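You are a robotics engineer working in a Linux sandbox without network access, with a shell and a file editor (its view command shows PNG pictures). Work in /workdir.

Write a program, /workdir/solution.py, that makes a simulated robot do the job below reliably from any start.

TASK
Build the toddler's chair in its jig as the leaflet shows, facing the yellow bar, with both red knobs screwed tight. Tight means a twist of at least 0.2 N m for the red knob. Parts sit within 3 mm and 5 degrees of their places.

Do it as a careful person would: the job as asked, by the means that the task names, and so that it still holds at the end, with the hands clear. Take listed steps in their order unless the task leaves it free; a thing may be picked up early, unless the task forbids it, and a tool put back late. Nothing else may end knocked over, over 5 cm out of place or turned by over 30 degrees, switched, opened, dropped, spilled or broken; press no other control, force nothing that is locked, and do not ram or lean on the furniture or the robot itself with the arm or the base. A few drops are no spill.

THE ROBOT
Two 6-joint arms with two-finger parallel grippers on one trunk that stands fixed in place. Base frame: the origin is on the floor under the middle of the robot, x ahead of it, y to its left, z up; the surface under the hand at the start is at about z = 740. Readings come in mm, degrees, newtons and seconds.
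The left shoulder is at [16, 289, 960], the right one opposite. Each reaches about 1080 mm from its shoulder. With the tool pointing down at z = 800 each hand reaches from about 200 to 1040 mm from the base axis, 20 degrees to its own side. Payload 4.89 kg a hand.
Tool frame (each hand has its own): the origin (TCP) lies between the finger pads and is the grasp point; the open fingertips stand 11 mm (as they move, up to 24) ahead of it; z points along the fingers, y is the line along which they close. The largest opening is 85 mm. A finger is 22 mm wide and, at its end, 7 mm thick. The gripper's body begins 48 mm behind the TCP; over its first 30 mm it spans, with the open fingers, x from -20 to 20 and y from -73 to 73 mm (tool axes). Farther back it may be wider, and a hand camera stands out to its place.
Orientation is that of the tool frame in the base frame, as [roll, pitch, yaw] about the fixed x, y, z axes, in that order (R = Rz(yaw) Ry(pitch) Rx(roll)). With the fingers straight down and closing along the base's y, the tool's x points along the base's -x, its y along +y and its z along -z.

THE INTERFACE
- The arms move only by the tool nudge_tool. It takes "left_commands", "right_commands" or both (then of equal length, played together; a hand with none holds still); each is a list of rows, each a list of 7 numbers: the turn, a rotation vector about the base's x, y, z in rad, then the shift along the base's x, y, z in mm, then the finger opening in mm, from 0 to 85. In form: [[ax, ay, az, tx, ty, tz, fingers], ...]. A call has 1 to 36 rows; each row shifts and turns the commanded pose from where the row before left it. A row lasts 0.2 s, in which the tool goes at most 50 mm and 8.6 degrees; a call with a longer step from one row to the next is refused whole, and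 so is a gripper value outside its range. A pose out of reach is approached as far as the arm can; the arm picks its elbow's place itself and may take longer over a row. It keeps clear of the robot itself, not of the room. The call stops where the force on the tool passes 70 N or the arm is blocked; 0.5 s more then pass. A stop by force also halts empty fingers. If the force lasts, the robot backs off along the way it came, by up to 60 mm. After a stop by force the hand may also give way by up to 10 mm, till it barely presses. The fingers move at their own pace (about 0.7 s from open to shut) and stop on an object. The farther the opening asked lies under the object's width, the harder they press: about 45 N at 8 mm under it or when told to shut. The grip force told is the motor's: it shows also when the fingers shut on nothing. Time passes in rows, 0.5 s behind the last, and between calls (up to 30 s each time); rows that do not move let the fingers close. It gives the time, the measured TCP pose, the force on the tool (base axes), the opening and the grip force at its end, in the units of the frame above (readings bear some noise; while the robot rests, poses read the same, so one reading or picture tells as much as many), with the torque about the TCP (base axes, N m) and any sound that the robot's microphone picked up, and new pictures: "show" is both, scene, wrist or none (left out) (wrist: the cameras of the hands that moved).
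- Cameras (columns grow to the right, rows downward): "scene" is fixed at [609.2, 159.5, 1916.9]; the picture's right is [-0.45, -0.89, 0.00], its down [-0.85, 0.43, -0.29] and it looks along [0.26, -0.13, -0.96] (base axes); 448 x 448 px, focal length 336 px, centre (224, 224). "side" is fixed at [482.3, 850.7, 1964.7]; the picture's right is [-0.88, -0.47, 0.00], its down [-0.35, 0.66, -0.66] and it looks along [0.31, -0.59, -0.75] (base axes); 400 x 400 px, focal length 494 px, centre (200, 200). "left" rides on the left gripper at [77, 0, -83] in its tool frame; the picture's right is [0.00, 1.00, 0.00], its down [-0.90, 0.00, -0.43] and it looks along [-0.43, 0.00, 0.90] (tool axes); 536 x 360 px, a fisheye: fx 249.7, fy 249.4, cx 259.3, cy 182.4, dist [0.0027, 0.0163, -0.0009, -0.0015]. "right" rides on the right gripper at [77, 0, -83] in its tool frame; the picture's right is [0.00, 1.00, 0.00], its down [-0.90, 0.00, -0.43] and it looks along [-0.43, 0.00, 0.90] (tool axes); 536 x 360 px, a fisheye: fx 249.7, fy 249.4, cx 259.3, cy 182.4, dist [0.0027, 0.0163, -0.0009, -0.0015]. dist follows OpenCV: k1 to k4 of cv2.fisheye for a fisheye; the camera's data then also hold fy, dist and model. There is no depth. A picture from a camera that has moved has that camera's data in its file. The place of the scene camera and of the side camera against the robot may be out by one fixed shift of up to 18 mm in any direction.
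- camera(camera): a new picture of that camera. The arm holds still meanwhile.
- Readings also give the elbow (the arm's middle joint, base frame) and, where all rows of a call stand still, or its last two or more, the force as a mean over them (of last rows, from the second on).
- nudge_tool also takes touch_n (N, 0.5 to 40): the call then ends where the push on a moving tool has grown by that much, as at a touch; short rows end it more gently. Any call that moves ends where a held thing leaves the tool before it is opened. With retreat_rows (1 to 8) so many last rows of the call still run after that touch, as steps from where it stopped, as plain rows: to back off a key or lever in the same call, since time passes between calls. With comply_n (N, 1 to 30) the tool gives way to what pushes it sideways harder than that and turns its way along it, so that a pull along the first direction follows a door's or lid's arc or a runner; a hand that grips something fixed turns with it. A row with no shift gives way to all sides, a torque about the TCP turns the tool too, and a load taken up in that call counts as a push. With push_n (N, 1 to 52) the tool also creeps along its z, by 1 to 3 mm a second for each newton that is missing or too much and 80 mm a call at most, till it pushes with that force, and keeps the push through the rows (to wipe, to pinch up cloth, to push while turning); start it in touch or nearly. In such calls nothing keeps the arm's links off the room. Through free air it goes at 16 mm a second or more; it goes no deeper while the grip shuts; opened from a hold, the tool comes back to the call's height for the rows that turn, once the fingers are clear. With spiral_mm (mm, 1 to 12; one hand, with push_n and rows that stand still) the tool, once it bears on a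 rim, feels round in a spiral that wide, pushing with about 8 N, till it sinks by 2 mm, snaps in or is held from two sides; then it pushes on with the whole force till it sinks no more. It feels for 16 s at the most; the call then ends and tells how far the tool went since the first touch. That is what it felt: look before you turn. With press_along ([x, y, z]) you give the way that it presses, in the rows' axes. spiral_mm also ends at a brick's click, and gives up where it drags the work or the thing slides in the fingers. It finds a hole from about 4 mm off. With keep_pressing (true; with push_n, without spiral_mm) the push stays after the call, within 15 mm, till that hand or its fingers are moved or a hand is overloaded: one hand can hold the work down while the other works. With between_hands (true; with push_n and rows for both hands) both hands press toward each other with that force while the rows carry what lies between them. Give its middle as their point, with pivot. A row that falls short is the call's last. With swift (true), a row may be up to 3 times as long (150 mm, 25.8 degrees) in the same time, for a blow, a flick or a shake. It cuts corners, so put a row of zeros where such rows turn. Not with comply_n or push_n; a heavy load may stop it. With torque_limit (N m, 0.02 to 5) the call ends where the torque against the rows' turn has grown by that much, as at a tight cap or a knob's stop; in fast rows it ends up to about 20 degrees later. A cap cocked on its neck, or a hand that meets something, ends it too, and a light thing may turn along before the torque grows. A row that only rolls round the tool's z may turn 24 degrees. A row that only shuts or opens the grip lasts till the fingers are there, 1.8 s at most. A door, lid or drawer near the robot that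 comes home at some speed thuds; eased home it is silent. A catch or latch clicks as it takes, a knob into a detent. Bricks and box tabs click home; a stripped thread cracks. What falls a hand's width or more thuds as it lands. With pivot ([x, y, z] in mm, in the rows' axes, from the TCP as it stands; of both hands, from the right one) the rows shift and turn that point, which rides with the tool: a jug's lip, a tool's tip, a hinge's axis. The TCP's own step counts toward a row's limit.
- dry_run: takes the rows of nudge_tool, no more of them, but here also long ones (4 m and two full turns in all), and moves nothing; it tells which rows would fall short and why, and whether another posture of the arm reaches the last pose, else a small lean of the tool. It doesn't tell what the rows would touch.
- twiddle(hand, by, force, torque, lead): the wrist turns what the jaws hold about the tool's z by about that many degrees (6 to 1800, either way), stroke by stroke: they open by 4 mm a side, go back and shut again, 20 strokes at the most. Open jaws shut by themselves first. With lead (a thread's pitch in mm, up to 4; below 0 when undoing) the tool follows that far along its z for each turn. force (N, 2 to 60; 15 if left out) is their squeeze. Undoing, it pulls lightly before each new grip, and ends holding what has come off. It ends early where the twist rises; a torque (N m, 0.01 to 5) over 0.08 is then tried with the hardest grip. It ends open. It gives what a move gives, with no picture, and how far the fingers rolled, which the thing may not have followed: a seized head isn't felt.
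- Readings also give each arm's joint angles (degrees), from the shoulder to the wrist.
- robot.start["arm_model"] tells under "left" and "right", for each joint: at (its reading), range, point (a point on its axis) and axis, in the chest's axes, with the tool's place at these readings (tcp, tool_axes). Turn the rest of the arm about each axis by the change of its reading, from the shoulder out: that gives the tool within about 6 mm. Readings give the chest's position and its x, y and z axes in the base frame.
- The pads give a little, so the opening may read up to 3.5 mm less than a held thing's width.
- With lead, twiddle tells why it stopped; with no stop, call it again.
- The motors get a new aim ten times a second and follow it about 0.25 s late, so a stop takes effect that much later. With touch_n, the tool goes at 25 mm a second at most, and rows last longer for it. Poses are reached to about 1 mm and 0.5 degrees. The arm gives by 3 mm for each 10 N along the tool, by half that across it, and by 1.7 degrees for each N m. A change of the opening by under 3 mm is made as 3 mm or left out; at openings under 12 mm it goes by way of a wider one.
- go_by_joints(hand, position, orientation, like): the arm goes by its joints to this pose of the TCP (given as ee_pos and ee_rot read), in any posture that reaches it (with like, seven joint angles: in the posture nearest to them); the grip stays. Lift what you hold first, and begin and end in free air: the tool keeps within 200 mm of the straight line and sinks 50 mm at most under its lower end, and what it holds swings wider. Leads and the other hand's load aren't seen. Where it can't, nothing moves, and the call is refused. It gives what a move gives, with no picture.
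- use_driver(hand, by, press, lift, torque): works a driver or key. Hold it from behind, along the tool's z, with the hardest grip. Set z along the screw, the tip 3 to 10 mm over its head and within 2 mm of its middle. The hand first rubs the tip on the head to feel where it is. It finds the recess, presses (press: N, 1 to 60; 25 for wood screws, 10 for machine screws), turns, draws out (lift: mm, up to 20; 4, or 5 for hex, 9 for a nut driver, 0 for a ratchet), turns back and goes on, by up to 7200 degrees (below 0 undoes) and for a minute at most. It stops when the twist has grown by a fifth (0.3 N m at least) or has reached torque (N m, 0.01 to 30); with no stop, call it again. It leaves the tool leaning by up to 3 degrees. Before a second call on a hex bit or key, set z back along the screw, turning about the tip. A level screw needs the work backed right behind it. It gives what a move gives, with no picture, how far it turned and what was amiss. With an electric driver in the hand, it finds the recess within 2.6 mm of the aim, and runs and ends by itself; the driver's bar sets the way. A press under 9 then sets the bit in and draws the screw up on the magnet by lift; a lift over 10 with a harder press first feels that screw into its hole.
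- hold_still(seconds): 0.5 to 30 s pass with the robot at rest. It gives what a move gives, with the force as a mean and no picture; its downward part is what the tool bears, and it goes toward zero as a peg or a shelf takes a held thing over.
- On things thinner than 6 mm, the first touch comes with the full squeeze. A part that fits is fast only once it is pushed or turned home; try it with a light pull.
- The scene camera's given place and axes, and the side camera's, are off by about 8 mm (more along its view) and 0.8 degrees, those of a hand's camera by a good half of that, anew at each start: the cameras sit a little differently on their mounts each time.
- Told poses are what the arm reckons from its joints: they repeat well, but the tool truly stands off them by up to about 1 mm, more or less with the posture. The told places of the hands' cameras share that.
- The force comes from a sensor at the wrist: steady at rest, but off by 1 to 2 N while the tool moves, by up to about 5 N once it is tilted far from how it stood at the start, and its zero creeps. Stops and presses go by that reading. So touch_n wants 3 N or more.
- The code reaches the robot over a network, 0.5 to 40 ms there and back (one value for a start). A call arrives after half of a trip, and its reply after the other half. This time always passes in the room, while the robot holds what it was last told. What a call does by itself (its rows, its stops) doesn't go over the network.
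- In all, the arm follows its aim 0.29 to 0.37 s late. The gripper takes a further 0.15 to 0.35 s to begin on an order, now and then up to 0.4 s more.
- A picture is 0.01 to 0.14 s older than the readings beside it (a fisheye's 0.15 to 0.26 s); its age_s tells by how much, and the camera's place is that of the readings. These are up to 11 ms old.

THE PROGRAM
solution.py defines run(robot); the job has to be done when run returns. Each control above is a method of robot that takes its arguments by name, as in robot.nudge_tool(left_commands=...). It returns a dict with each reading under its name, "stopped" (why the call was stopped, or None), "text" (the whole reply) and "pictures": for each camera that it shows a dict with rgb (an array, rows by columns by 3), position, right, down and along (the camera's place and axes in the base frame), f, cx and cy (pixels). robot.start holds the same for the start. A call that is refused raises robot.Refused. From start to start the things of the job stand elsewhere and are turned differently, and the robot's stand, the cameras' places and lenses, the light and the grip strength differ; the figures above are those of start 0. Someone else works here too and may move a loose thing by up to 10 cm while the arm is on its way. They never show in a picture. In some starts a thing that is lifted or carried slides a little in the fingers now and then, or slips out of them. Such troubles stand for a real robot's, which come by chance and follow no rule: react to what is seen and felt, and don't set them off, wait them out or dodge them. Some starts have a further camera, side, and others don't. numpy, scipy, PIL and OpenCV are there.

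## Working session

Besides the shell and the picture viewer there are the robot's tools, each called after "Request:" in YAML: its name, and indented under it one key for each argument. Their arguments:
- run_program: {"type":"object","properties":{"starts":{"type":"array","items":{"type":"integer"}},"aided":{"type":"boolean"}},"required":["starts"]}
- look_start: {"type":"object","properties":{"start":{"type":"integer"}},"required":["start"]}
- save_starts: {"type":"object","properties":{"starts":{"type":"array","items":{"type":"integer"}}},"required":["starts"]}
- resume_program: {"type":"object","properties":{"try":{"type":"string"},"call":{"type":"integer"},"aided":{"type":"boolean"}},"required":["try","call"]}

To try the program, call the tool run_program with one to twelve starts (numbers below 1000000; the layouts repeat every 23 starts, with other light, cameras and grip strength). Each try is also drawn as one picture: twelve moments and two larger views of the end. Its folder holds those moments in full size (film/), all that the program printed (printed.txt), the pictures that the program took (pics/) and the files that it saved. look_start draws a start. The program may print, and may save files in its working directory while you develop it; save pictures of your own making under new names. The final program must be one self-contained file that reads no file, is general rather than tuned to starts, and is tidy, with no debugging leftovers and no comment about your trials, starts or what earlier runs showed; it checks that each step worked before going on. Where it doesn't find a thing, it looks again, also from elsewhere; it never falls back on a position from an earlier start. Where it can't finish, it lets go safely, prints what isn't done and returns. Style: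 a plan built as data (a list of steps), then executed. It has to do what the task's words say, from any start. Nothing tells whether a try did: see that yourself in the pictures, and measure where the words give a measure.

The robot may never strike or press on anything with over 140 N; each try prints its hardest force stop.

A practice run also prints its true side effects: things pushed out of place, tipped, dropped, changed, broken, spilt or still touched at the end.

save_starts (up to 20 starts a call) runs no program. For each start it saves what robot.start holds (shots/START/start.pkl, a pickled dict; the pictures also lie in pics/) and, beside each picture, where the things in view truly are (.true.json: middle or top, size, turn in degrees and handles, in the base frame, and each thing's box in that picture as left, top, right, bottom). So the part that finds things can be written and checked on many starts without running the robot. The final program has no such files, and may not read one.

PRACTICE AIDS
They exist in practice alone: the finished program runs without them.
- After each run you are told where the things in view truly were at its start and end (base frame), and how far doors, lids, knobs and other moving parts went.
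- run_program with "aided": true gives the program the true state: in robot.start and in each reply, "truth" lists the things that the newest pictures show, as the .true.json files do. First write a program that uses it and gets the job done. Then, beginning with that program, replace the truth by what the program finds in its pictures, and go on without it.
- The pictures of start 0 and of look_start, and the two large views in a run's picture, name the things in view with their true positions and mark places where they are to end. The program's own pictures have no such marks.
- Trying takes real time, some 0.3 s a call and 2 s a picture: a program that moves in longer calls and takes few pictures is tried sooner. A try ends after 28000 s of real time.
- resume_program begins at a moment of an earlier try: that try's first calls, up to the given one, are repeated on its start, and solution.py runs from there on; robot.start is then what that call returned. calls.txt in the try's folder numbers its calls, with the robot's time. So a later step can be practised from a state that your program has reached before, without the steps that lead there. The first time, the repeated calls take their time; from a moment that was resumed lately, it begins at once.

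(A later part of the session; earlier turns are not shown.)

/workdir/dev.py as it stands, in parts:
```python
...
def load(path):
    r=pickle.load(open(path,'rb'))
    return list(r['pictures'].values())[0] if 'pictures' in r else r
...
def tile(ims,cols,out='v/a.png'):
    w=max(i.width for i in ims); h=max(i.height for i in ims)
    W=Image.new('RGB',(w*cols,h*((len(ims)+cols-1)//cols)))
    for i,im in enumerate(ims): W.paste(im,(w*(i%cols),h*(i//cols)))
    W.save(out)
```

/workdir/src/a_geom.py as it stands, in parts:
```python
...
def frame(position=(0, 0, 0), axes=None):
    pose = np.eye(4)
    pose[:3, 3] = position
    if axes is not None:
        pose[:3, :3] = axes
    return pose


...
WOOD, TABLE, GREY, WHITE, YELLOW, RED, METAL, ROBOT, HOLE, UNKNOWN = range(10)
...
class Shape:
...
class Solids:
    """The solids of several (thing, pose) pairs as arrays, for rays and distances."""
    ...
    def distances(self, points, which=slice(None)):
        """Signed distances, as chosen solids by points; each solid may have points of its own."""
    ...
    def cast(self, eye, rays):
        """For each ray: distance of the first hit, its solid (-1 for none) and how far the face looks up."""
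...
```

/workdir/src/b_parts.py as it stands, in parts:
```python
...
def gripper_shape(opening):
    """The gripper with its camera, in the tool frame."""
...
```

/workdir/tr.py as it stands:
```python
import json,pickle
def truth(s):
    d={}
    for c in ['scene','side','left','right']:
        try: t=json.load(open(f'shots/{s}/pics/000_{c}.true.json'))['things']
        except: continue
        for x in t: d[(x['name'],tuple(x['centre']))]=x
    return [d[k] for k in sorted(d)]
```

```bash
cd /workdir && cat /tmp/sv.py; ls runs runs/017_start0 runs/017_start0/pics | head -80; python -c "
import pickle
r=pickle.load(open('runs/017_start0/survey.pkl','rb'))
print(r[0]['state']); 
for t in r[2]['truth']: print(t)
p=r[0]['pictures']['left']; print({k:v for k,v in p.items() if k!='rgb'})
"; python -c "
from tr import truth
for t in truth(0): print(t)
"
```

```text
def run(robot):
    import pickle
    last=robot.start; n=0
    def tool(h): return frame(last[h+'_ee_pos'],Rotation.from_euler('xyz',last[h+'_ee_rot'],degrees=True).as_matrix())
    def go(h,P):
        nonlocal last
        L=line(tool(h),P,45,8)
        rows=[[*rotation_between(a,b),*(b[:3,3]-a[:3,3]),85.] for a,b in zip(L,L[1:])]+[[0]*6+[85.]]*2
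        last=robot.nudge_tool(**{h+'_commands':[[float(x) for x in r] for r in rows]})
    def M(h,p,az,t):
        s=1 if h=='left' else -1
        return tool_pose((p[0],s*p[1],p[2]),s*az,t)
    out=[]
    for h in HANDS: go(h,M(h,(560,480,1120),0,10))
    for h in HANDS:
        for p,az,t in (((700,400,1120),0,5),((900,380,1070),-65,25),((870,150,1080),-40,10),((700,40,1060),-15,25),((780,20,1070),35,20)):
            go(h,M(h,p,az,t))
            r=robot.camera(camera=h); r['state']={k:v for k,v in last.items() if k not in('pictures','truth')}; out.append(r)
        go(h,M(h,(560,480,1120),0,10))
    out[0]['all']=robot.camera(camera='scene').get('truth')
    pickle.dump(out,open('survey.pkl','wb'))
runs:
003_start22
004_start0
005_start0
006_start0
007_start0
008_start0
009_start0
010_start0
011_start0
012_start0
013_start0
014_start0
015_start0
016_start0
017_start0
017_start10
017_start12
017_start14
017_start2
017_start22

runs/017_start0:
calls.txt
film
film.png
pics
printed.txt
solution.py
survey.pkl

runs/017_start0/pics:
000_left.json
000_left.png
000_right.json
000_right.png
000_scene.json
000_scene.png
000_side.json
000_side.png
005_left.json
005_left.png
007_left.json
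007_left.png
010_left.json
010_left.png
012_left.json
012_left.png
014_left.json
014_left.png
018_right.json
018_right.png
020_right.json
020_right.png
023_right.json
023_right.png
025_right.json
025_right.png
027_right.json
027_right.png
030_scene.json
030_scene.png
{'stopped': None, 'text': "time: 6.3\nleft_ee_pos: [700.3, 399.5, 1119.5]\nleft_ee_rot: [179.9, 5.2, -179.9]\nleft_contact_force: [-0.3, 0.4, -0.2]\nleft_mean force: [0.13, -0.1, 0.12]\nleft_ft_torque: [-0.06, -0.05, 0.0]\nleft_finger_gap: 85.2\nleft_finger_force: 0.0\nleft_joint angles: [-10.6, 15.4, 0.0, 77.2, 97.7, 89.1, -10.4]\nleft_elbow: [171.9, 434.1, 1369.9]\nright_ee_pos: [559.2, -480.1, 1119.8]\nright_ee_rot: [180.0, 10.0, 179.9]\nright_contact_force: [-0.4, -0.3, -0.1]\nright_mean force: [-0.26, -0.25, -0.2]\nright_ft_torque: [0.05, -0.05, 0.01]\nright_finger_gap: 85.2\nright_finger_force: 0.0\nright_joint angles: [-24.4, -6.4, 0.0, 102.2, 104.9, 85.9, -24.0]\nright_elbow: [20.0, -394.1, 1382.0]\nleft joints allow a turn about the tool's z of: [160.0, -180.0]\nchest position: [-0.0, 0.1, 960.1]\nchest axes: [[1.0, -0.0001, 0.0], [0.0001, 1.0, 0.0], [0.0, 0.0, 1.0]]", 'time': 6.3, 'left_ee_pos': [700.3, 399.5, 1119.5], 'left_ee_rot': [179.9, 5.2, -179.9], 'left_contact_force': [-0.3, 0.4, -0.2], 'left_mean force': [0.13, -0.1, 0.12], 'left_ft_torque': [-0.06, -0.05, 0.0], 'left_finger_gap': 85.2, 'left_finger_force': 0.0, 'left_joint angles': [-10.6, 15.4, 0.0, 77.2, 97.7, 89.1, -10.4], 'left_elbow': [171.9, 434.1, 1369.9], 'right_ee_pos': [559.2, -480.1, 1119.8], 'right_ee_rot': [180.0, 10.0, 179.9], 'right_contact_force': [-0.4, -0.3, -0.1], 'right_mean force': [-0.26, -0.25, -0.2], 'right_ft_torque': [0.05, -0.05, 0.01], 'right_finger_gap': 85.2, 'right_finger_force': 0.0, 'right_joint angles':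 [-24.4, -6.4, 0.0, 102.2, 104.9, 85.9, -24.0], 'right_elbow': [20.0, -394.1, 1382.0], "left joints allow a turn about the tool's z of": [160.0, -180.0], 'chest position': [-0.0, 0.1, 960.1], 'chest axes': [[1.0, -0.0001, 0.0], [0.0001, 1.0, 0.0], [0.0, 0.0, 1.0]]}
{'name': 'turned chair leg', 'centre': [844.0, -168.0, 823.0], 'size': [28.0, 28.0, 150.0], 'yaw': -90.0, 'tilt': 0, 'foot_top_z': [748.0, 898.0]}
{'name': 'turned chair leg', 'centre': [844.0, -234.0, 823.0], 'size': [28.0, 28.0, 150.0], 'yaw': -90.0, 'tilt': 0, 'foot_top_z': [748.0, 898.0]}
{'name': 'turned chair leg', 'centre': [844.0, -300.0, 823.0], 'size': [28.0, 28.0, 150.0], 'yaw': -90.0, 'tilt': 0, 'foot_top_z': [748.0, 898.0]}
{'name': 'turned chair leg', 'centre': [844.0, -366.0, 823.0], 'size': [28.0, 28.0, 150.0], 'yaw': -90.0, 'tilt': 0, 'foot_top_z': [748.0, 898.0]}
{'name': 'bored side stretcher', 'centre': [659.0, -227.0, 748.0], 'size': [180.0, 36.0, 16.0], 'yaw': -60.0, 'tilt': 0, 'foot_top_z': [740.0, 756.0]}
{'name': 'bored side stretcher', 'centre': [662.0, -388.0, 748.0], 'size': [180.0, 36.0, 16.0], 'yaw': -20.0, 'tilt': 0, 'foot_top_z': [740.0, 756.0]}
{'name': 'notched cross stretcher', 'centre': [1027.0, 189.0, 748.0], 'size': [226.0, 24.0, 16.0], 'yaw': -75.0, 'tilt': 0, 'foot_top_z': [740.0, 756.0]}
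{'name': 'bored chair seat', 'centre': [790.0, 290.0, 770.0], 'size': [232.0, 220.0, 16.0], 'yaw': -90.0, 'tilt': 0, 'foot_top_z': [762.0, 778.0]}
{'name': 'square back post', 'centre': [916.0, -168.0, 852.0], 'size': [22.0, 22.0, 211.0], 'yaw': -90.0, 'tilt': 0, 'foot_top_z': [747.0, 958.0]}
{'name': 'square back post', 'centre': [916.0, -234.0, 852.0], 'size': [22.0, 22.0, 211.0], 'yaw': -90.0, 'tilt': 0, 'foot_top_z': [747.0, 958.0]}
{'name': 'round back spindle', 'centre': [916.0, -305.0, 837.0], 'size': [18.0, 18.0, 180.0], 'yaw': -90.0, 'tilt': 0, 'foot_top_z': [747.0, 927.0]}
{'name': 'round back spindle', 'centre': [916.0, -367.0, 837.0], 'size': [18.0, 18.0, 180.0], 'yaw': -90.0, 'tilt': 0, 'foot_top_z': [747.0, 927.0]}
{'name': 'round back spindle', 'centre': [916.0, -429.0, 837.0], 'size': [18.0, 18.0, 180.0], 'yaw': -90.0, 'tilt': 0, 'foot_top_z': [747.0, 927.0]}
{'name': 'thick top rail', 'centre': [944.0, 200.0, 757.0], 'size': [232.0, 24.0, 34.0], 'yaw': -83.0, 'tilt': 0, 'foot_top_z': [740.0, 774.0]}
{'name': 'red knob', 'centre': [828.0, -443.0, 774.0], 'size': [27.0, 27.0, 25.0], 'yaw': -89.0, 'tilt': 0, 'foot_top_z': [762.0, 787.0]}
{'name': 'red knob', 'centre': [784.0, -432.0, 774.0], 'size': [27.0, 27.0, 25.0], 'yaw': -90.0, 'tilt': 0, 'foot_top_z': [762.0, 787.0]}
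{'position': array([ 616.2,  400.2, 1195.6]), 'right': array([-0.0019,  1.    ,  0.001 ]), 'down': array([0.8595, 0.0011, 0.5112]), 'along': array([ 0.5112,  0.0018, -0.8595]), 'f': 249.7, 'cx': 259.3, 'cy': 182.4, 'fy': 249.4, 'dist': array([ 0.0027,  0.0163, -0.0009, -0.0015]), 'model': 'fisheye', 'age_s': 0.203}
{'name': 'bored chair seat', 'centre': [790.0, 290.0, 770.0], 'size': [232.0, 220.0, 16.0], 'yaw': -90.0, 'tilt': 0, 'foot_top_z': [762.0, 778.0], 'box': [499, 188, 549, 263]}
{'name': 'bored side stretcher', 'centre': [659.0, -227.0, 748.0], 'size': [180.0, 36.0, 16.0], 'yaw': -60.0, 'tilt': 0, 'foot_top_z': [740.0, 756.0], 'box': [365, 136, 457, 210]}
{'name': 'bored side stretcher', 'centre': [662.0, -388.0, 748.0], 'size': [180.0, 36.0, 16.0], 'yaw': -20.0, 'tilt': 0, 'foot_top_z': [740.0, 756.0], 'box': [291, 114, 365, 229]}
{'name': 'notched cross stretcher', 'centre': [1027.0, 189.0, 748.0], 'size': [226.0, 24.0, 16.0], 'yaw': -75.0, 'tilt': 0, 'foot_top_z': [740.0, 756.0], 'box': [462, 271, 506, 297]}
{'name': 'red knob', 'centre': [784.0, -432.0, 774.0], 'size': [27.0, 27.0, 25.0], 'yaw': -90.0, 'tilt': 0, 'foot_top_z': [762.0, 787.0], 'box': [285, 241, 303, 260]}
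{'name': 'red knob', 'centre': [828.0, -443.0, 774.0], 'size': [27.0, 27.0, 25.0], 'yaw': -89.0, 'tilt': 0, 'foot_top_z': [762.0, 787.0], 'box': [277, 261, 294, 277]}
{'name': 'round back spindle', 'centre': [916.0, -429.0, 837.0], 'size': [18.0, 18.0, 180.0], 'yaw': -90.0, 'tilt': 0, 'foot_top_z': [747.0, 927.0], 'box': [283, 291, 304, 355]}
{'name': 'round back spindle', 'centre': [916.0, -367.0, 837.0], 'size': [18.0, 18.0, 180.0], 'yaw': -90.0, 'tilt': 0, 'foot_top_z': [747.0, 927.0], 'box': [309, 288, 347, 361]}
{'name': 'round back spindle', 'centre': [916.0, -305.0, 837.0], 'size': [18.0, 18.0, 180.0], 'yaw': -90.0, 'tilt': 0, 'foot_top_z': [747.0, 927.0], 'box': [335, 284, 379, 359]}
{'name': 'square back post', 'centre': [916.0, -234.0, 852.0], 'size': [22.0, 22.0, 211.0], 'yaw': -90.0, 'tilt': 0, 'foot_top_z': [747.0, 958.0]}
{'name': 'square back post', 'centre': [916.0, -168.0, 852.0], 'size': [22.0, 22.0, 211.0], 'yaw': -90.0, 'tilt': 0, 'foot_top_z': [747.0, 958.0]}
{'name': 'thick top rail', 'centre': [944.0, 200.0, 757.0], 'size': [232.0, 24.0, 34.0], 'yaw': -83.0, 'tilt': 0, 'foot_top_z': [740.0, 774.0], 'box': [463, 252, 523, 287]}
{'name': 'turned chair leg', 'centre': [844.0, -366.0, 823.0], 'size': [28.0, 28.0, 150.0], 'yaw': -90.0, 'tilt': 0, 'foot_top_z': [748.0, 898.0], 'box': [313, 261, 354, 336]}
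{'name': 'turned chair leg', 'centre': [844.0, -300.0, 823.0], 'size': [28.0, 28.0, 150.0], 'yaw': -90.0, 'tilt': 0, 'foot_top_z': [748.0, 898.0], 'box': [343, 263, 390, 332]}
{'name': 'turned chair leg', 'centre': [844.0, -234.0, 823.0], 'size': [28.0, 28.0, 150.0], 'yaw': -90.0, 'tilt': 0, 'foot_top_z': [748.0, 898.0]}
{'name': 'turned chair leg', 'centre': [844.0, -168.0, 823.0], 'size': [28.0, 28.0, 150.0], 'yaw': -90.0, 'tilt': 0, 'foot_top_z': [748.0, 898.0], 'box': [402, 249, 450, 303]}
```

View /workdir/start0/pics/000_side.png

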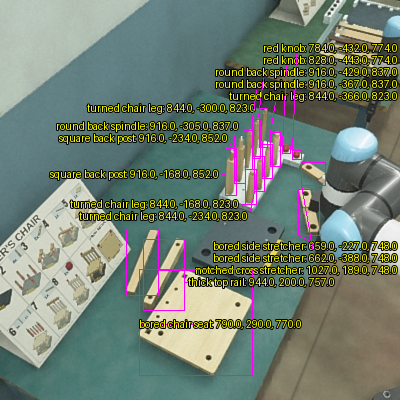

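```bash
cd /workdir && cat > /tmp/m1.py <<'E'
import pickle,sys
from PIL import Image
from dev import tile
ims=[]
for s in (0,2,22,14,10,12):
    r=pickle.load(open(f'runs/017_start{s}/survey.pkl','rb'))
    for i in (2,8):
        ims.append(Image.fromarray(list(r[i]['pictures'].values())[0]['rgb']).rotate(180))
tile(ims,3)
E
PYTHONPATH=. python /tmp/m1.py
```

```text
Traceback (most recent call last):
  File "/tmp/m1.py", line 3, in <module>
    from dev import tile
  File "/workdir/dev.py", line 1, in <module>
    import numpy as np, pickle, cv2, json
ModuleNotFoundError: No module named 'cv2'
```

View /workdir/v/a.png

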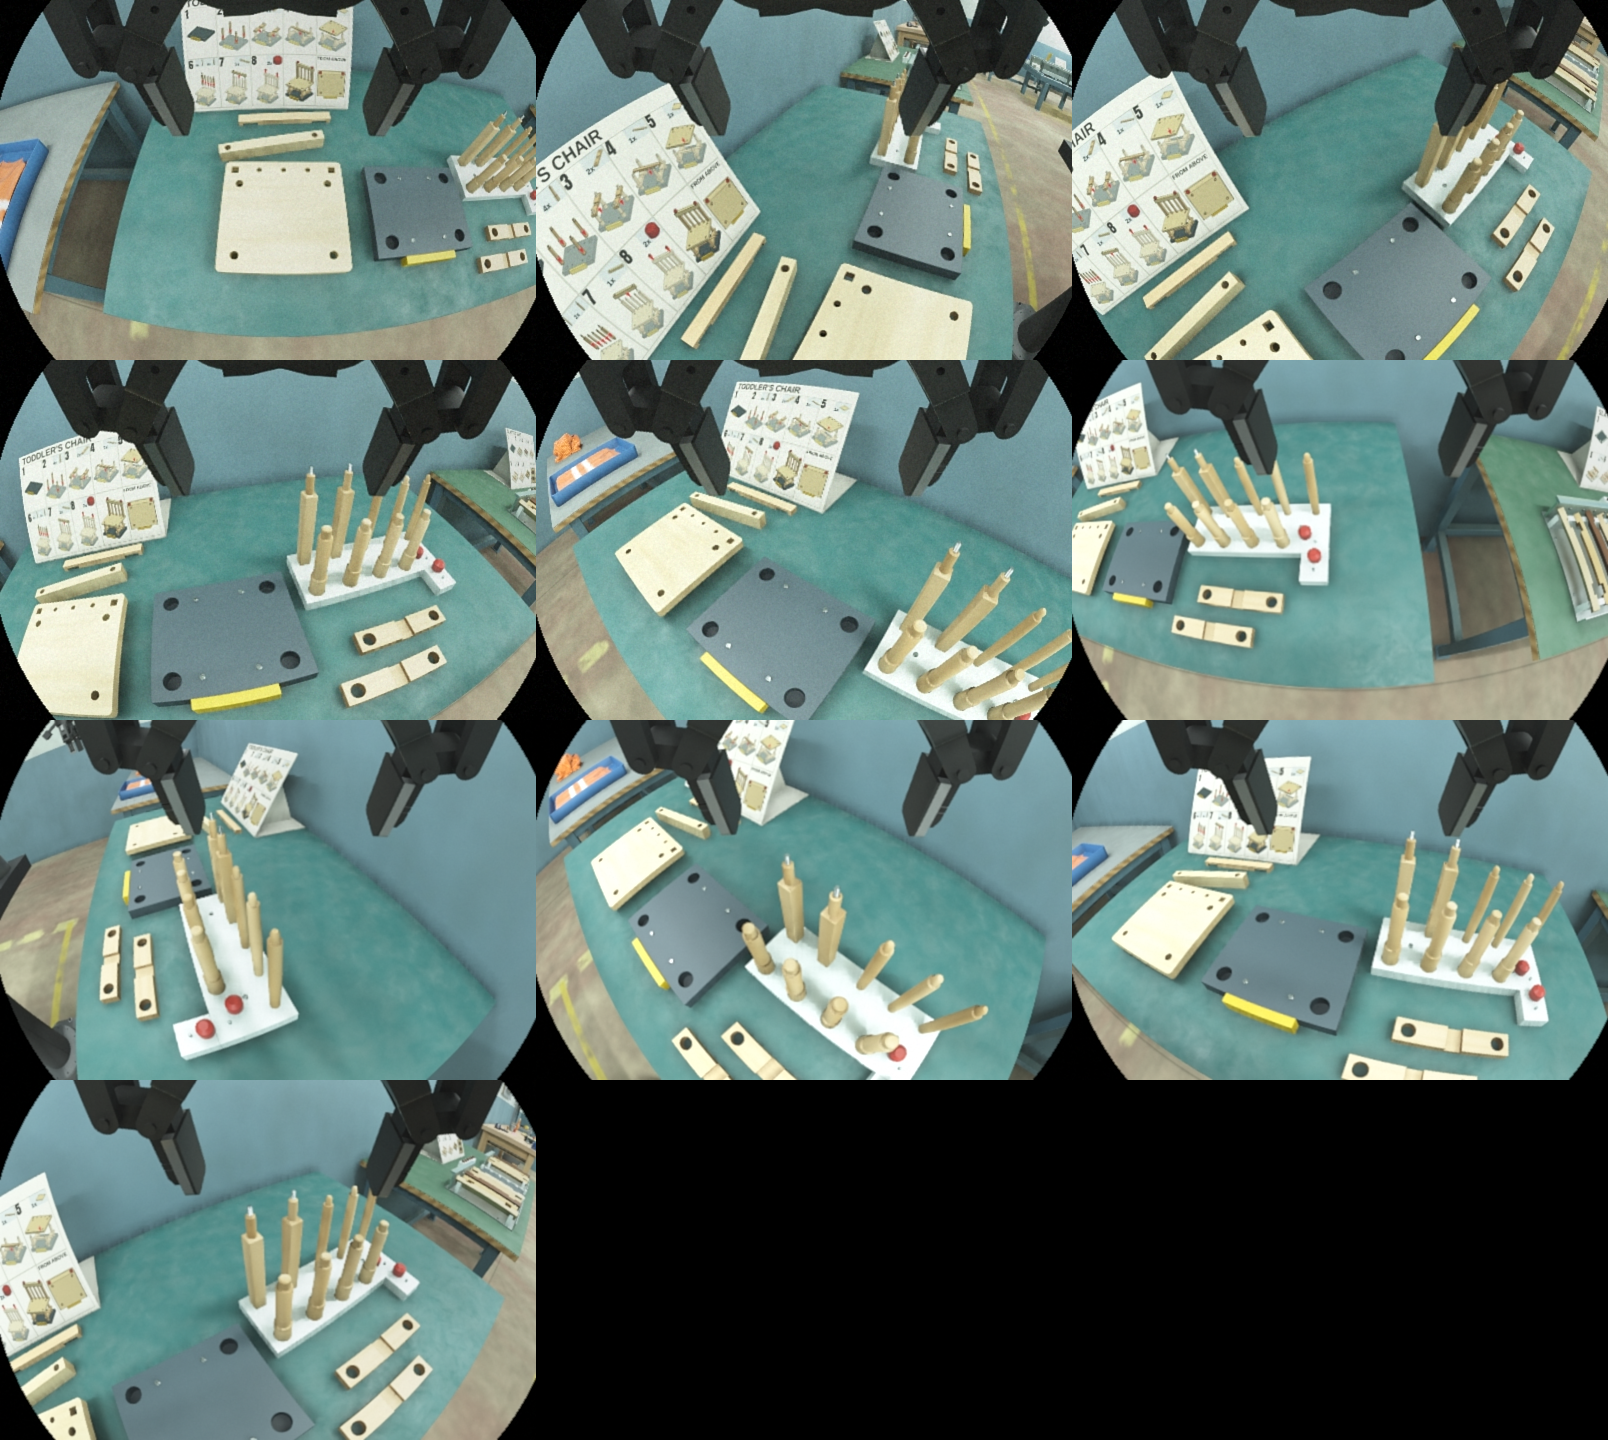

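```bash
cd /workdir && echo $PYTHONPATH; mkdir -p t; cp /tmp/m1.py t/m1.py; cat > py <<'E'
#!/bin/bash
PYTHONPATH=$PYTHONPATH:/workdir OMP_NUM_THREADS=1 OPENBLAS_NUM_THREADS=1 exec python "$@"
E
chmod +x py; ./py t/m1.py
```

```text
(no output)
```

View /workdir/v/a.png

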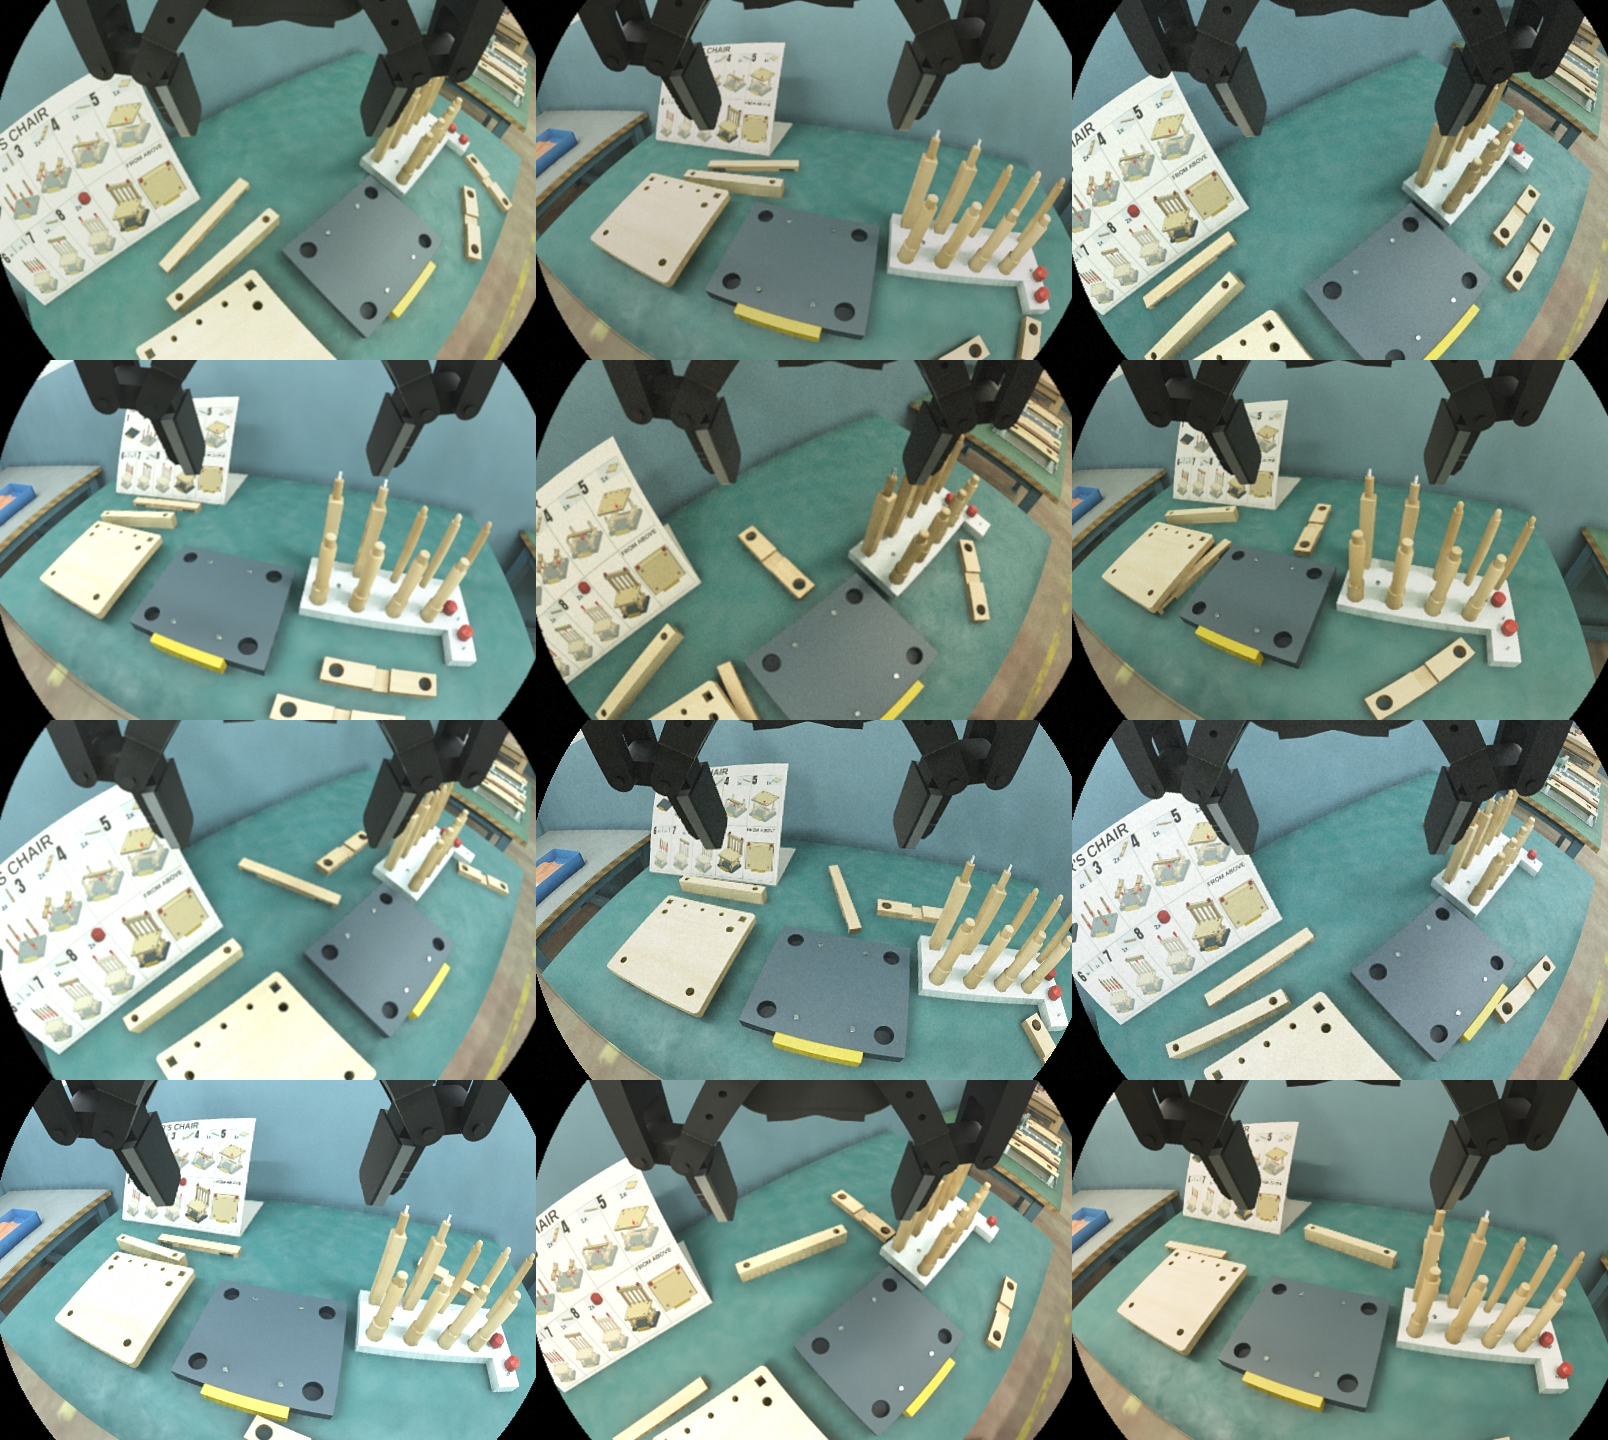

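```bash
cd /workdir && cp src/c_vision.py old_c_vision.py && cat > scn.py <<'E'
# true scenes from saved starts
from tr import truth
NAMES={'turned chair leg':'leg','bored side stretcher':'side','notched cross stretcher':'cross','bored chair seat':'seat','square back post':'post','round back spindle':'spindle','thick top rail':'rail','red knob':'knob'}
def true_scene(G,s,tr=None):
    Thing,shift,turn=G['Thing'],G['shift'],G['turn']
    out=[]
    for t in (tr or truth(s%23)):
        k=NAMES[t['name']]; x,y,z=t['centre']; yaw=t['yaw']
        if k=='seat': yaw+=90; jy=y-290
        if k=='post': yaw+=90
        z0={'leg':748,'post':747,'spindle':747,'seat':762,'knob':762}.get(k,740)
        out.append(Thing(k,shift(x,y,z0)@turn('z',yaw)))
    out+=[Thing('jig',shift(800,jy,740)),Thing('rack',shift(880,jy-298,740)),Thing('stand',shift(790,jy+290,740)),Thing('table',shift(580,0,740)),Thing('leaflet',shift(1085.6,jy+385,740))]
    return out
E
cat > t/col.py <<'E'
import pickle
G={}
for f in ('a_geom','b_parts','d_arm'): exec(open(f'src/{f}.py').read(),G)
globals().update(G)
from scn import true_scene
def rays_of(p,step):
    u,v=np.meshgrid(np.arange(0,536,step),np.arange(0,360,step))
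    x=(u-p['cx'])/p['f']; y=(v-p['cy'])/p['fy']; d=np.hypot(x,y)+1e-9
    a=np.linspace(0,1.5,200); th=np.interp(d,a*np.polyval([*p['dist'][::-1],1],a*a),a)
    L=np.stack([np.sin(th)*x/d,np.sin(th)*y/d,np.cos(th)],-1)
    return L@np.array([p['right'],p['down'],p['along']]),d<1.0
data={}
for s in (0,2,22,14,10,12):
    things=true_scene(G,s)
    for i,r in enumerate(pickle.load(open(f'runs/017_start{s}/survey.pkl','rb'))):
        cam,p=list(r['pictures'].items())[0]; st=r['state']
        tool=frame(st[cam+'_ee_pos'],Rotation.from_euler('xyz',st[cam+'_ee_rot'],degrees=True).as_matrix())
        g=gripper_shape(85); g=Shape([x for k,x in enumerate(g.solids) if k not in(4,5)])
        posed=[(t,t.pose) for t in things]+[(Thing('g',np.eye(4),g),tool)]
        S=Solids(posed); H=Solids(posed,True)
        R,ok=rays_of(p,2); eye=np.array(p['position'])
        d,idx,fac=S.cast(eye,R.reshape(-1,3))
        m=np.where(idx<0,UNKNOWN,S.material[idx]); P=eye+R.reshape(-1,3)*np.minimum(d,1e4)[:,None]
        m[H.distances(P+0.05*R.reshape(-1,3)).min(0)<0]=HOLE
        own=np.array([t.kind for t,_ in posed])[S.owner[idx]]
        m[(own=='leaflet')&(idx>=0)]=11
        m[(m==TABLE)&((P[:,0]>1150)|(P[:,0]<610)|(abs(P[:,1])>560))]=UNKNOWN
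        m[(m==WOOD)&(fac<0.7)]=10
        m=m.reshape(ok.shape); m[~ok]=UNKNOWN
        lin=cv2.GaussianBlur((p['rgb']/255.)**2.2,(0,0),0.8)[::2,::2]
        for k in range(12):
            n={RED:3,YELLOW:4,10:4,HOLE:4,ROBOT:11}.get(k,7)
            e=cv2.erode((m==k).astype(np.uint8),np.ones((n,n)))>0
            data.setdefault((s,cam),{}).setdefault(k,[]).append(lin[e])
            if k==TABLE and s in(0,10): print(s,cam,np.median(lin[e],0).round(3),end=' ')
        if s in(0,10): print()
pickle.dump(data,open('t/col.pkl','wb'))
def feat(c): c=np.log(c+0.004); return np.c_[c[:,0]-c[:,1],c[:,2]-c[:,1],c[:,1]]
N=dict(zip(range(12),'wood table grey white yellow red metal robot hole unk woodside leaflet'.split()))
for k in (1,0,10,2,3,4,5,7,8):
    print(N[k])
    for key,D in data.items():
        t=np.median(feat(np.vstack(D[1])),0); c=np.vstack(D[k])
        if len(c)<5: continue
        f=feat(c)-(t if k!=1 else 0); q=np.percentile(f,[10,50,90],axis=0)
        print('  ',key[0],key[1][0],len(c),' | '.join('%.2f %.2f %.2f'%tuple(q[:,j]) for j in range(3)))
E
./py t/col.py
```

```text
0 left [0.156 0.363 0.3  ] 
0 left [0.129 0.333 0.273] 
0 left [0.113 0.295 0.244] 
0 left [0.141 0.334 0.273] 
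0 left [0.131 0.362 0.302] 
0 right [0.15  0.326 0.276] 
0 right [0.122 0.297 0.254] 
0 right [0.099 0.255 0.217] 
0 right [0.115 0.247 0.208] 
0 right [0.107 0.278 0.237] 
10 left [0.127 0.305 0.301] 
10 left [0.136 0.353 0.348] 
10 left [0.116 0.314 0.31 ] 
10 left [0.139 0.339 0.337] 
10 left [0.098 0.28  0.279] 
10 right [0.176 0.432 0.442] 
10 right [0.141 0.381 0.39 ] 
10 right [0.16  0.458 0.471] 
10 right [0.188 0.459 0.466] 
10 right [0.111 0.312 0.318] 
table
   0 l 26338 -1.06 -0.87 -0.69 | -0.21 -0.19 -0.16 | -1.35 -1.07 -0.84
   0 r 29306 -1.03 -0.81 -0.63 | -0.18 -0.16 -0.14 | -1.47 -1.27 -1.02
   2 l 25686 -1.11 -0.90 -0.70 | -0.12 -0.10 -0.08 | -1.48 -1.20 -0.92
   2 r 33632 -1.10 -0.92 -0.72 | -0.08 -0.07 -0.06 | -1.31 -1.08 -0.87
   22 l 27709 -0.95 -0.74 -0.57 | -0.27 -0.24 -0.22 | -1.62 -1.25 -1.00
   22 r 39245 -1.01 -0.81 -0.63 | -0.25 -0.23 -0.21 | -1.66 -1.40 -1.18
   14 l 27249 -1.09 -0.88 -0.30 | -0.09 -0.05 -0.03 | -1.36 -1.02 -0.64
   14 r 27468 -1.10 -0.88 -0.72 | -0.09 -0.06 -0.04 | -1.40 -1.12 -0.92
   10 l 26206 -1.10 -0.89 -0.71 | -0.04 -0.01 0.02 | -1.39 -1.14 -0.89
   10 r 30487 -1.14 -0.92 -0.77 | 0.01 0.02 0.03 | -1.19 -0.87 -0.67
   12 l 26279 -0.92 -0.77 -0.62 | -0.18 -0.15 -0.12 | -1.47 -1.16 -0.88
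   12 r 32301 -0.91 -0.72 -0.51 | -0.24 -0.22 -0.20 | -1.49 -1.27 -1.04
wood
   0 l 10147 0.89 0.89 0.90 | -0.16 -0.07 -0.03 | 0.85 0.91 1.02
   0 r 2123 0.88 0.89 0.90 | -0.17 -0.05 -0.01 | 0.72 0.80 0.98
   2 l 6284 0.90 0.91 0.93 | -0.28 -0.17 -0.10 | 0.89 0.96 1.12
   2 r 1432 0.91 0.92 0.97 | -0.25 -0.13 -0.05 | 0.91 1.08 1.08
   22 l 4606 0.80 0.83 0.86 | -0.31 -0.17 -0.09 | 0.89 1.11 1.19
   22 r 1160 0.86 0.87 0.92 | -0.25 -0.18 -0.14 | 0.96 1.01 1.08
   14 l 11004 0.88 0.88 0.89 | -0.27 -0.16 -0.08 | 0.95 1.02 1.02
   14 r 3074 0.88 0.90 0.92 | -0.26 -0.13 -0.08 | 0.87 0.93 1.11
   10 l 10152 0.89 0.90 0.92 | -0.21 -0.15 -0.12 | 0.79 0.95 1.07
   10 r 2183 0.92 0.92 0.93 | -0.25 -0.03 -0.02 | 0.76 0.87 0.87
   12 l 8341 0.78 0.84 0.87 | -0.29 -0.11 -0.02 | 0.77 1.06 1.16
   12 r 1475 0.82 0.83 0.84 | -0.07 -0.03 0.00 | 1.04 1.08 1.15
woodside
   0 l 1278 0.89 1.01 1.06 | -0.67 -0.57 -0.42 | -0.05 0.30 0.50
   0 r 2421 0.95 1.03 1.08 | -0.74 -0.61 -0.50 | -0.02 0.28 0.51
   2 l 1796 0.89 1.03 1.09 | -0.68 -0.57 -0.41 | -0.28 0.20 0.49
   2 r 2378 0.78 1.03 1.11 | -0.67 -0.54 -0.07 | -0.15 0.25 0.73
   22 l 2099 0.84 0.98 1.04 | -0.73 -0.61 -0.46 | -0.42 0.19 0.44
   22 r 2415 0.97 1.04 1.10 | -0.76 -0.66 -0.53 | -0.04 0.26 0.53
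   14 l 1057 0.86 0.98 1.03 | -0.66 -0.57 -0.47 | 0.12 0.39 0.50
   14 r 2361 0.97 1.03 1.09 | -0.75 -0.62 -0.51 | -0.22 0.29 0.57
   10 l 1241 0.93 1.02 1.07 | -0.67 -0.58 -0.50 | -0.08 0.22 0.50
   10 r 2338 0.97 1.02 1.07 | -0.71 -0.60 -0.51 | -0.17 0.24 0.56
   12 l 1639 0.87 1.01 1.07 | -0.70 -0.59 -0.48 | 0.04 0.30 0.54
   12 r 2547 0.94 1.02 1.07 | -0.76 -0.64 -0.51 | -0.14 0.26 0.48
grey
   0 l 9413 0.43 0.50 0.59 | 0.12 0.15 0.17 | -0.38 -0.20 0.04
   0 r 9172 0.42 0.48 0.57 | 0.13 0.15 0.17 | -0.47 -0.28 -0.07
   2 l 10575 0.43 0.50 0.59 | 0.11 0.15 0.18 | -0.34 -0.13 0.08
   2 r 6704 0.44 0.49 0.59 | 0.14 0.16 0.17 | -0.42 -0.30 -0.02
   22 l 10759 0.38 0.45 0.57 | 0.11 0.15 0.18 | -0.40 -0.27 -0.07
   22 r 5425 0.39 0.43 0.52 | 0.14 0.16 0.18 | -0.65 -0.44 -0.13
   14 l 8326 0.36 0.41 0.51 | 0.14 0.16 0.18 | -0.43 -0.35 -0.05
   14 r 9828 0.39 0.46 0.56 | 0.12 0.15 0.18 | -0.41 -0.26 0.19
   10 l 9459 0.42 0.49 0.58 | 0.11 0.15 0.18 | -0.42 -0.26 0.14
   10 r 9174 0.41 0.47 0.56 | 0.12 0.15 0.17 | -0.55 -0.27 0.08
   12 l 10153 0.42 0.48 0.54 | 0.15 0.17 0.18 | -0.43 -0.24 -0.03
   12 r 8040 0.44 0.50 0.62 | 0.10 0.14 0.16 | -0.32 -0.21 0.23
white
   0 l 120 0.80 0.82 0.86 | 0.10 0.12 0.16 | 0.87 1.02 1.07
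   0 r 2225 0.74 0.81 0.83 | 0.05 0.11 0.13 | 0.77 0.94 1.08
   2 l 375 0.73 0.82 0.85 | -0.01 0.06 0.08 | 0.82 1.07 1.19
   2 r 2018 0.69 0.81 0.91 | -0.04 0.04 0.07 | 0.54 0.96 1.08
   22 l 628 0.61 0.70 0.75 | -0.02 0.09 0.14 | 0.50 0.97 1.12
   22 r 1867 0.67 0.75 0.78 | -0.00 0.10 0.14 | 0.65 1.07 1.19
   14 l 95 0.70 0.80 0.84 | 0.01 0.04 0.05 | 0.84 1.01 1.02
   14 r 1742 0.72 0.82 0.88 | -0.01 0.03 0.06 | 0.70 0.90 1.11
   10 l 120 0.79 0.82 0.84 | -0.01 0.01 0.02 | 0.80 0.86 1.04
   10 r 1982 0.74 0.88 0.93 | -0.03 -0.02 -0.02 | 0.75 0.87 0.87
   12 l 199 0.63 0.70 0.75 | 0.02 0.08 0.12 | 0.46 1.01 1.12
   12 r 2165 0.68 0.75 0.76 | 0.02 0.11 0.12 | 0.78 1.05 1.10
yellow
   0 l 228 0.92 0.93 0.94 | -1.28 -1.19 -0.95 | 0.83 0.88 0.98
   0 r 230 0.91 0.93 0.94 | -1.34 -1.07 -0.94 | 0.60 0.71 1.01
   2 l 301 0.92 0.95 0.96 | -1.50 -1.35 -0.94 | 0.78 1.01 1.15
   2 r 131 0.38 0.84 1.01 | -2.17 -1.13 -0.20 | -0.29 -0.16 0.27
   22 l 315 0.77 0.91 0.94 | -2.17 -1.78 -0.95 | -0.08 0.79 0.95
   22 r 96 0.95 0.96 0.99 | -2.26 -2.02 -1.89 | -0.11 0.80 0.87
   14 l 162 0.89 0.91 0.95 | -1.89 -1.81 -1.28 | 0.69 0.96 1.00
   14 r 282 0.94 0.95 0.97 | -1.86 -1.39 -1.18 | 0.58 0.92 1.05
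   10 l 226 0.93 0.94 0.96 | -1.33 -1.24 -1.01 | 0.75 0.91 0.94
   10 r 228 0.91 0.92 0.95 | -1.50 -1.19 -1.10 | 0.75 0.87 0.87
   12 l 285 0.78 0.90 0.94 | -1.98 -1.56 -0.77 | -0.22 0.86 1.05
   12 r 167 0.87 0.88 0.88 | -1.18 -1.13 -0.94 | 0.95 0.97 1.01
red
   0 l 25 1.84 2.12 2.29 | -0.19 -0.12 -0.07 | -1.14 -0.79 -0.51
   0 r 70 1.77 2.23 2.32 | -0.20 -0.15 -0.07 | -1.06 -0.56 -0.27
   2 l 25 1.51 2.07 2.29 | -0.15 -0.11 -0.03 | -1.30 -0.97 -0.44
   2 r 224 0.82 1.22 2.25 | -0.12 0.00 0.06 | -1.09 0.10 0.98
   22 l 31 0.79 1.76 2.17 | -0.16 -0.10 0.08 | -1.31 -0.77 0.70
   22 r 267 0.92 2.07 2.41 | -0.19 -0.13 0.09 | -1.27 -0.65 0.82
   14 l 10 1.97 2.20 2.25 | -0.19 -0.14 -0.11 | -1.31 -1.08 -0.72
   14 r 46 1.84 2.26 2.46 | -0.21 -0.16 -0.12 | -1.53 -0.93 -0.57
   10 l 19 1.99 2.16 2.28 | -0.13 -0.11 -0.09 | -1.13 -0.67 -0.40
   10 r 100 1.32 2.16 2.54 | -0.18 -0.11 -0.05 | -1.72 -0.87 -0.44
   12 l 28 1.17 2.14 2.35 | -0.14 -0.08 0.06 | -1.39 -0.84 -0.00
   12 r 173 1.95 2.33 2.52 | -0.20 -0.15 -0.09 | -1.75 -1.10 -0.62
robot
   0 l 19507 0.58 0.76 0.82 | -0.10 -0.02 0.09 | -3.08 -2.60 -1.02
   0 r 20202 0.31 0.72 0.81 | -0.09 0.00 0.16 | -2.72 -2.08 0.34
   2 l 19991 0.47 0.76 0.84 | -0.11 -0.02 0.11 | -3.00 -2.50 -0.17
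   2 r 19557 0.31 0.73 0.84 | -0.08 0.01 0.17 | -2.78 -1.32 0.16
   22 l 19419 0.25 0.68 0.77 | -0.06 0.05 0.18 | -2.93 -2.33 0.04
   22 r 19563 0.29 0.72 0.79 | -0.05 0.04 0.17 | -2.83 -2.18 0.13
   14 l 19842 0.28 0.71 0.79 | -0.11 -0.03 0.16 | -2.86 -2.11 0.20
   14 r 19784 0.30 0.73 0.82 | -0.12 -0.02 0.15 | -2.99 -2.48 -0.04
   10 l 19977 0.42 0.74 0.83 | -0.14 -0.05 0.10 | -2.86 -2.34 0.10
   10 r 19734 0.29 0.68 0.79 | -0.11 -0.02 0.15 | -2.83 -2.01 0.15
   12 l 19248 0.35 0.74 0.78 | -0.06 0.01 0.16 | -3.00 -2.56 -0.06
   12 r 19711 0.30 0.70 0.77 | -0.06 0.02 0.16 | -2.92 -2.38 0.09
hole
   0 l 183 0.48 0.59 0.69 | 0.07 0.12 0.16 | -2.46 -1.84 -1.20
   0 r 195 0.49 0.59 0.75 | -0.23 0.12 0.16 | -2.56 -1.85 -1.22
   2 l 264 0.46 0.60 0.69 | 0.06 0.12 0.16 | -2.42 -1.69 -1.07
   2 r 215 0.48 0.64 0.97 | -0.28 0.11 0.16 | -2.01 -0.55 0.91
   22 l 242 0.45 0.56 0.67 | 0.05 0.14 0.18 | -2.26 -1.60 -0.51
   22 r 125 0.47 0.59 0.76 | -0.28 0.12 0.17 | -2.46 -1.90 -1.26
   14 l 164 0.43 0.56 0.64 | 0.09 0.13 0.16 | -2.46 -1.90 -1.26
   14 r 234 0.53 0.61 0.67 | 0.05 0.11 0.16 | -2.51 -1.63 -1.16
   10 l 194 0.48 0.60 0.96 | -0.48 0.11 0.17 | -2.57 -2.00 -1.28
   10 r 212 0.50 0.60 0.66 | -0.12 0.10 0.15 | -2.39 -1.73 -1.17
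   12 l 232 0.52 0.61 0.66 | 0.11 0.14 0.17 | -2.51 -1.75 -1.27
   12 r 176 0.53 0.60 0.71 | -0.04 0.11 0.14 | -2.56 -1.61 -1.20
```

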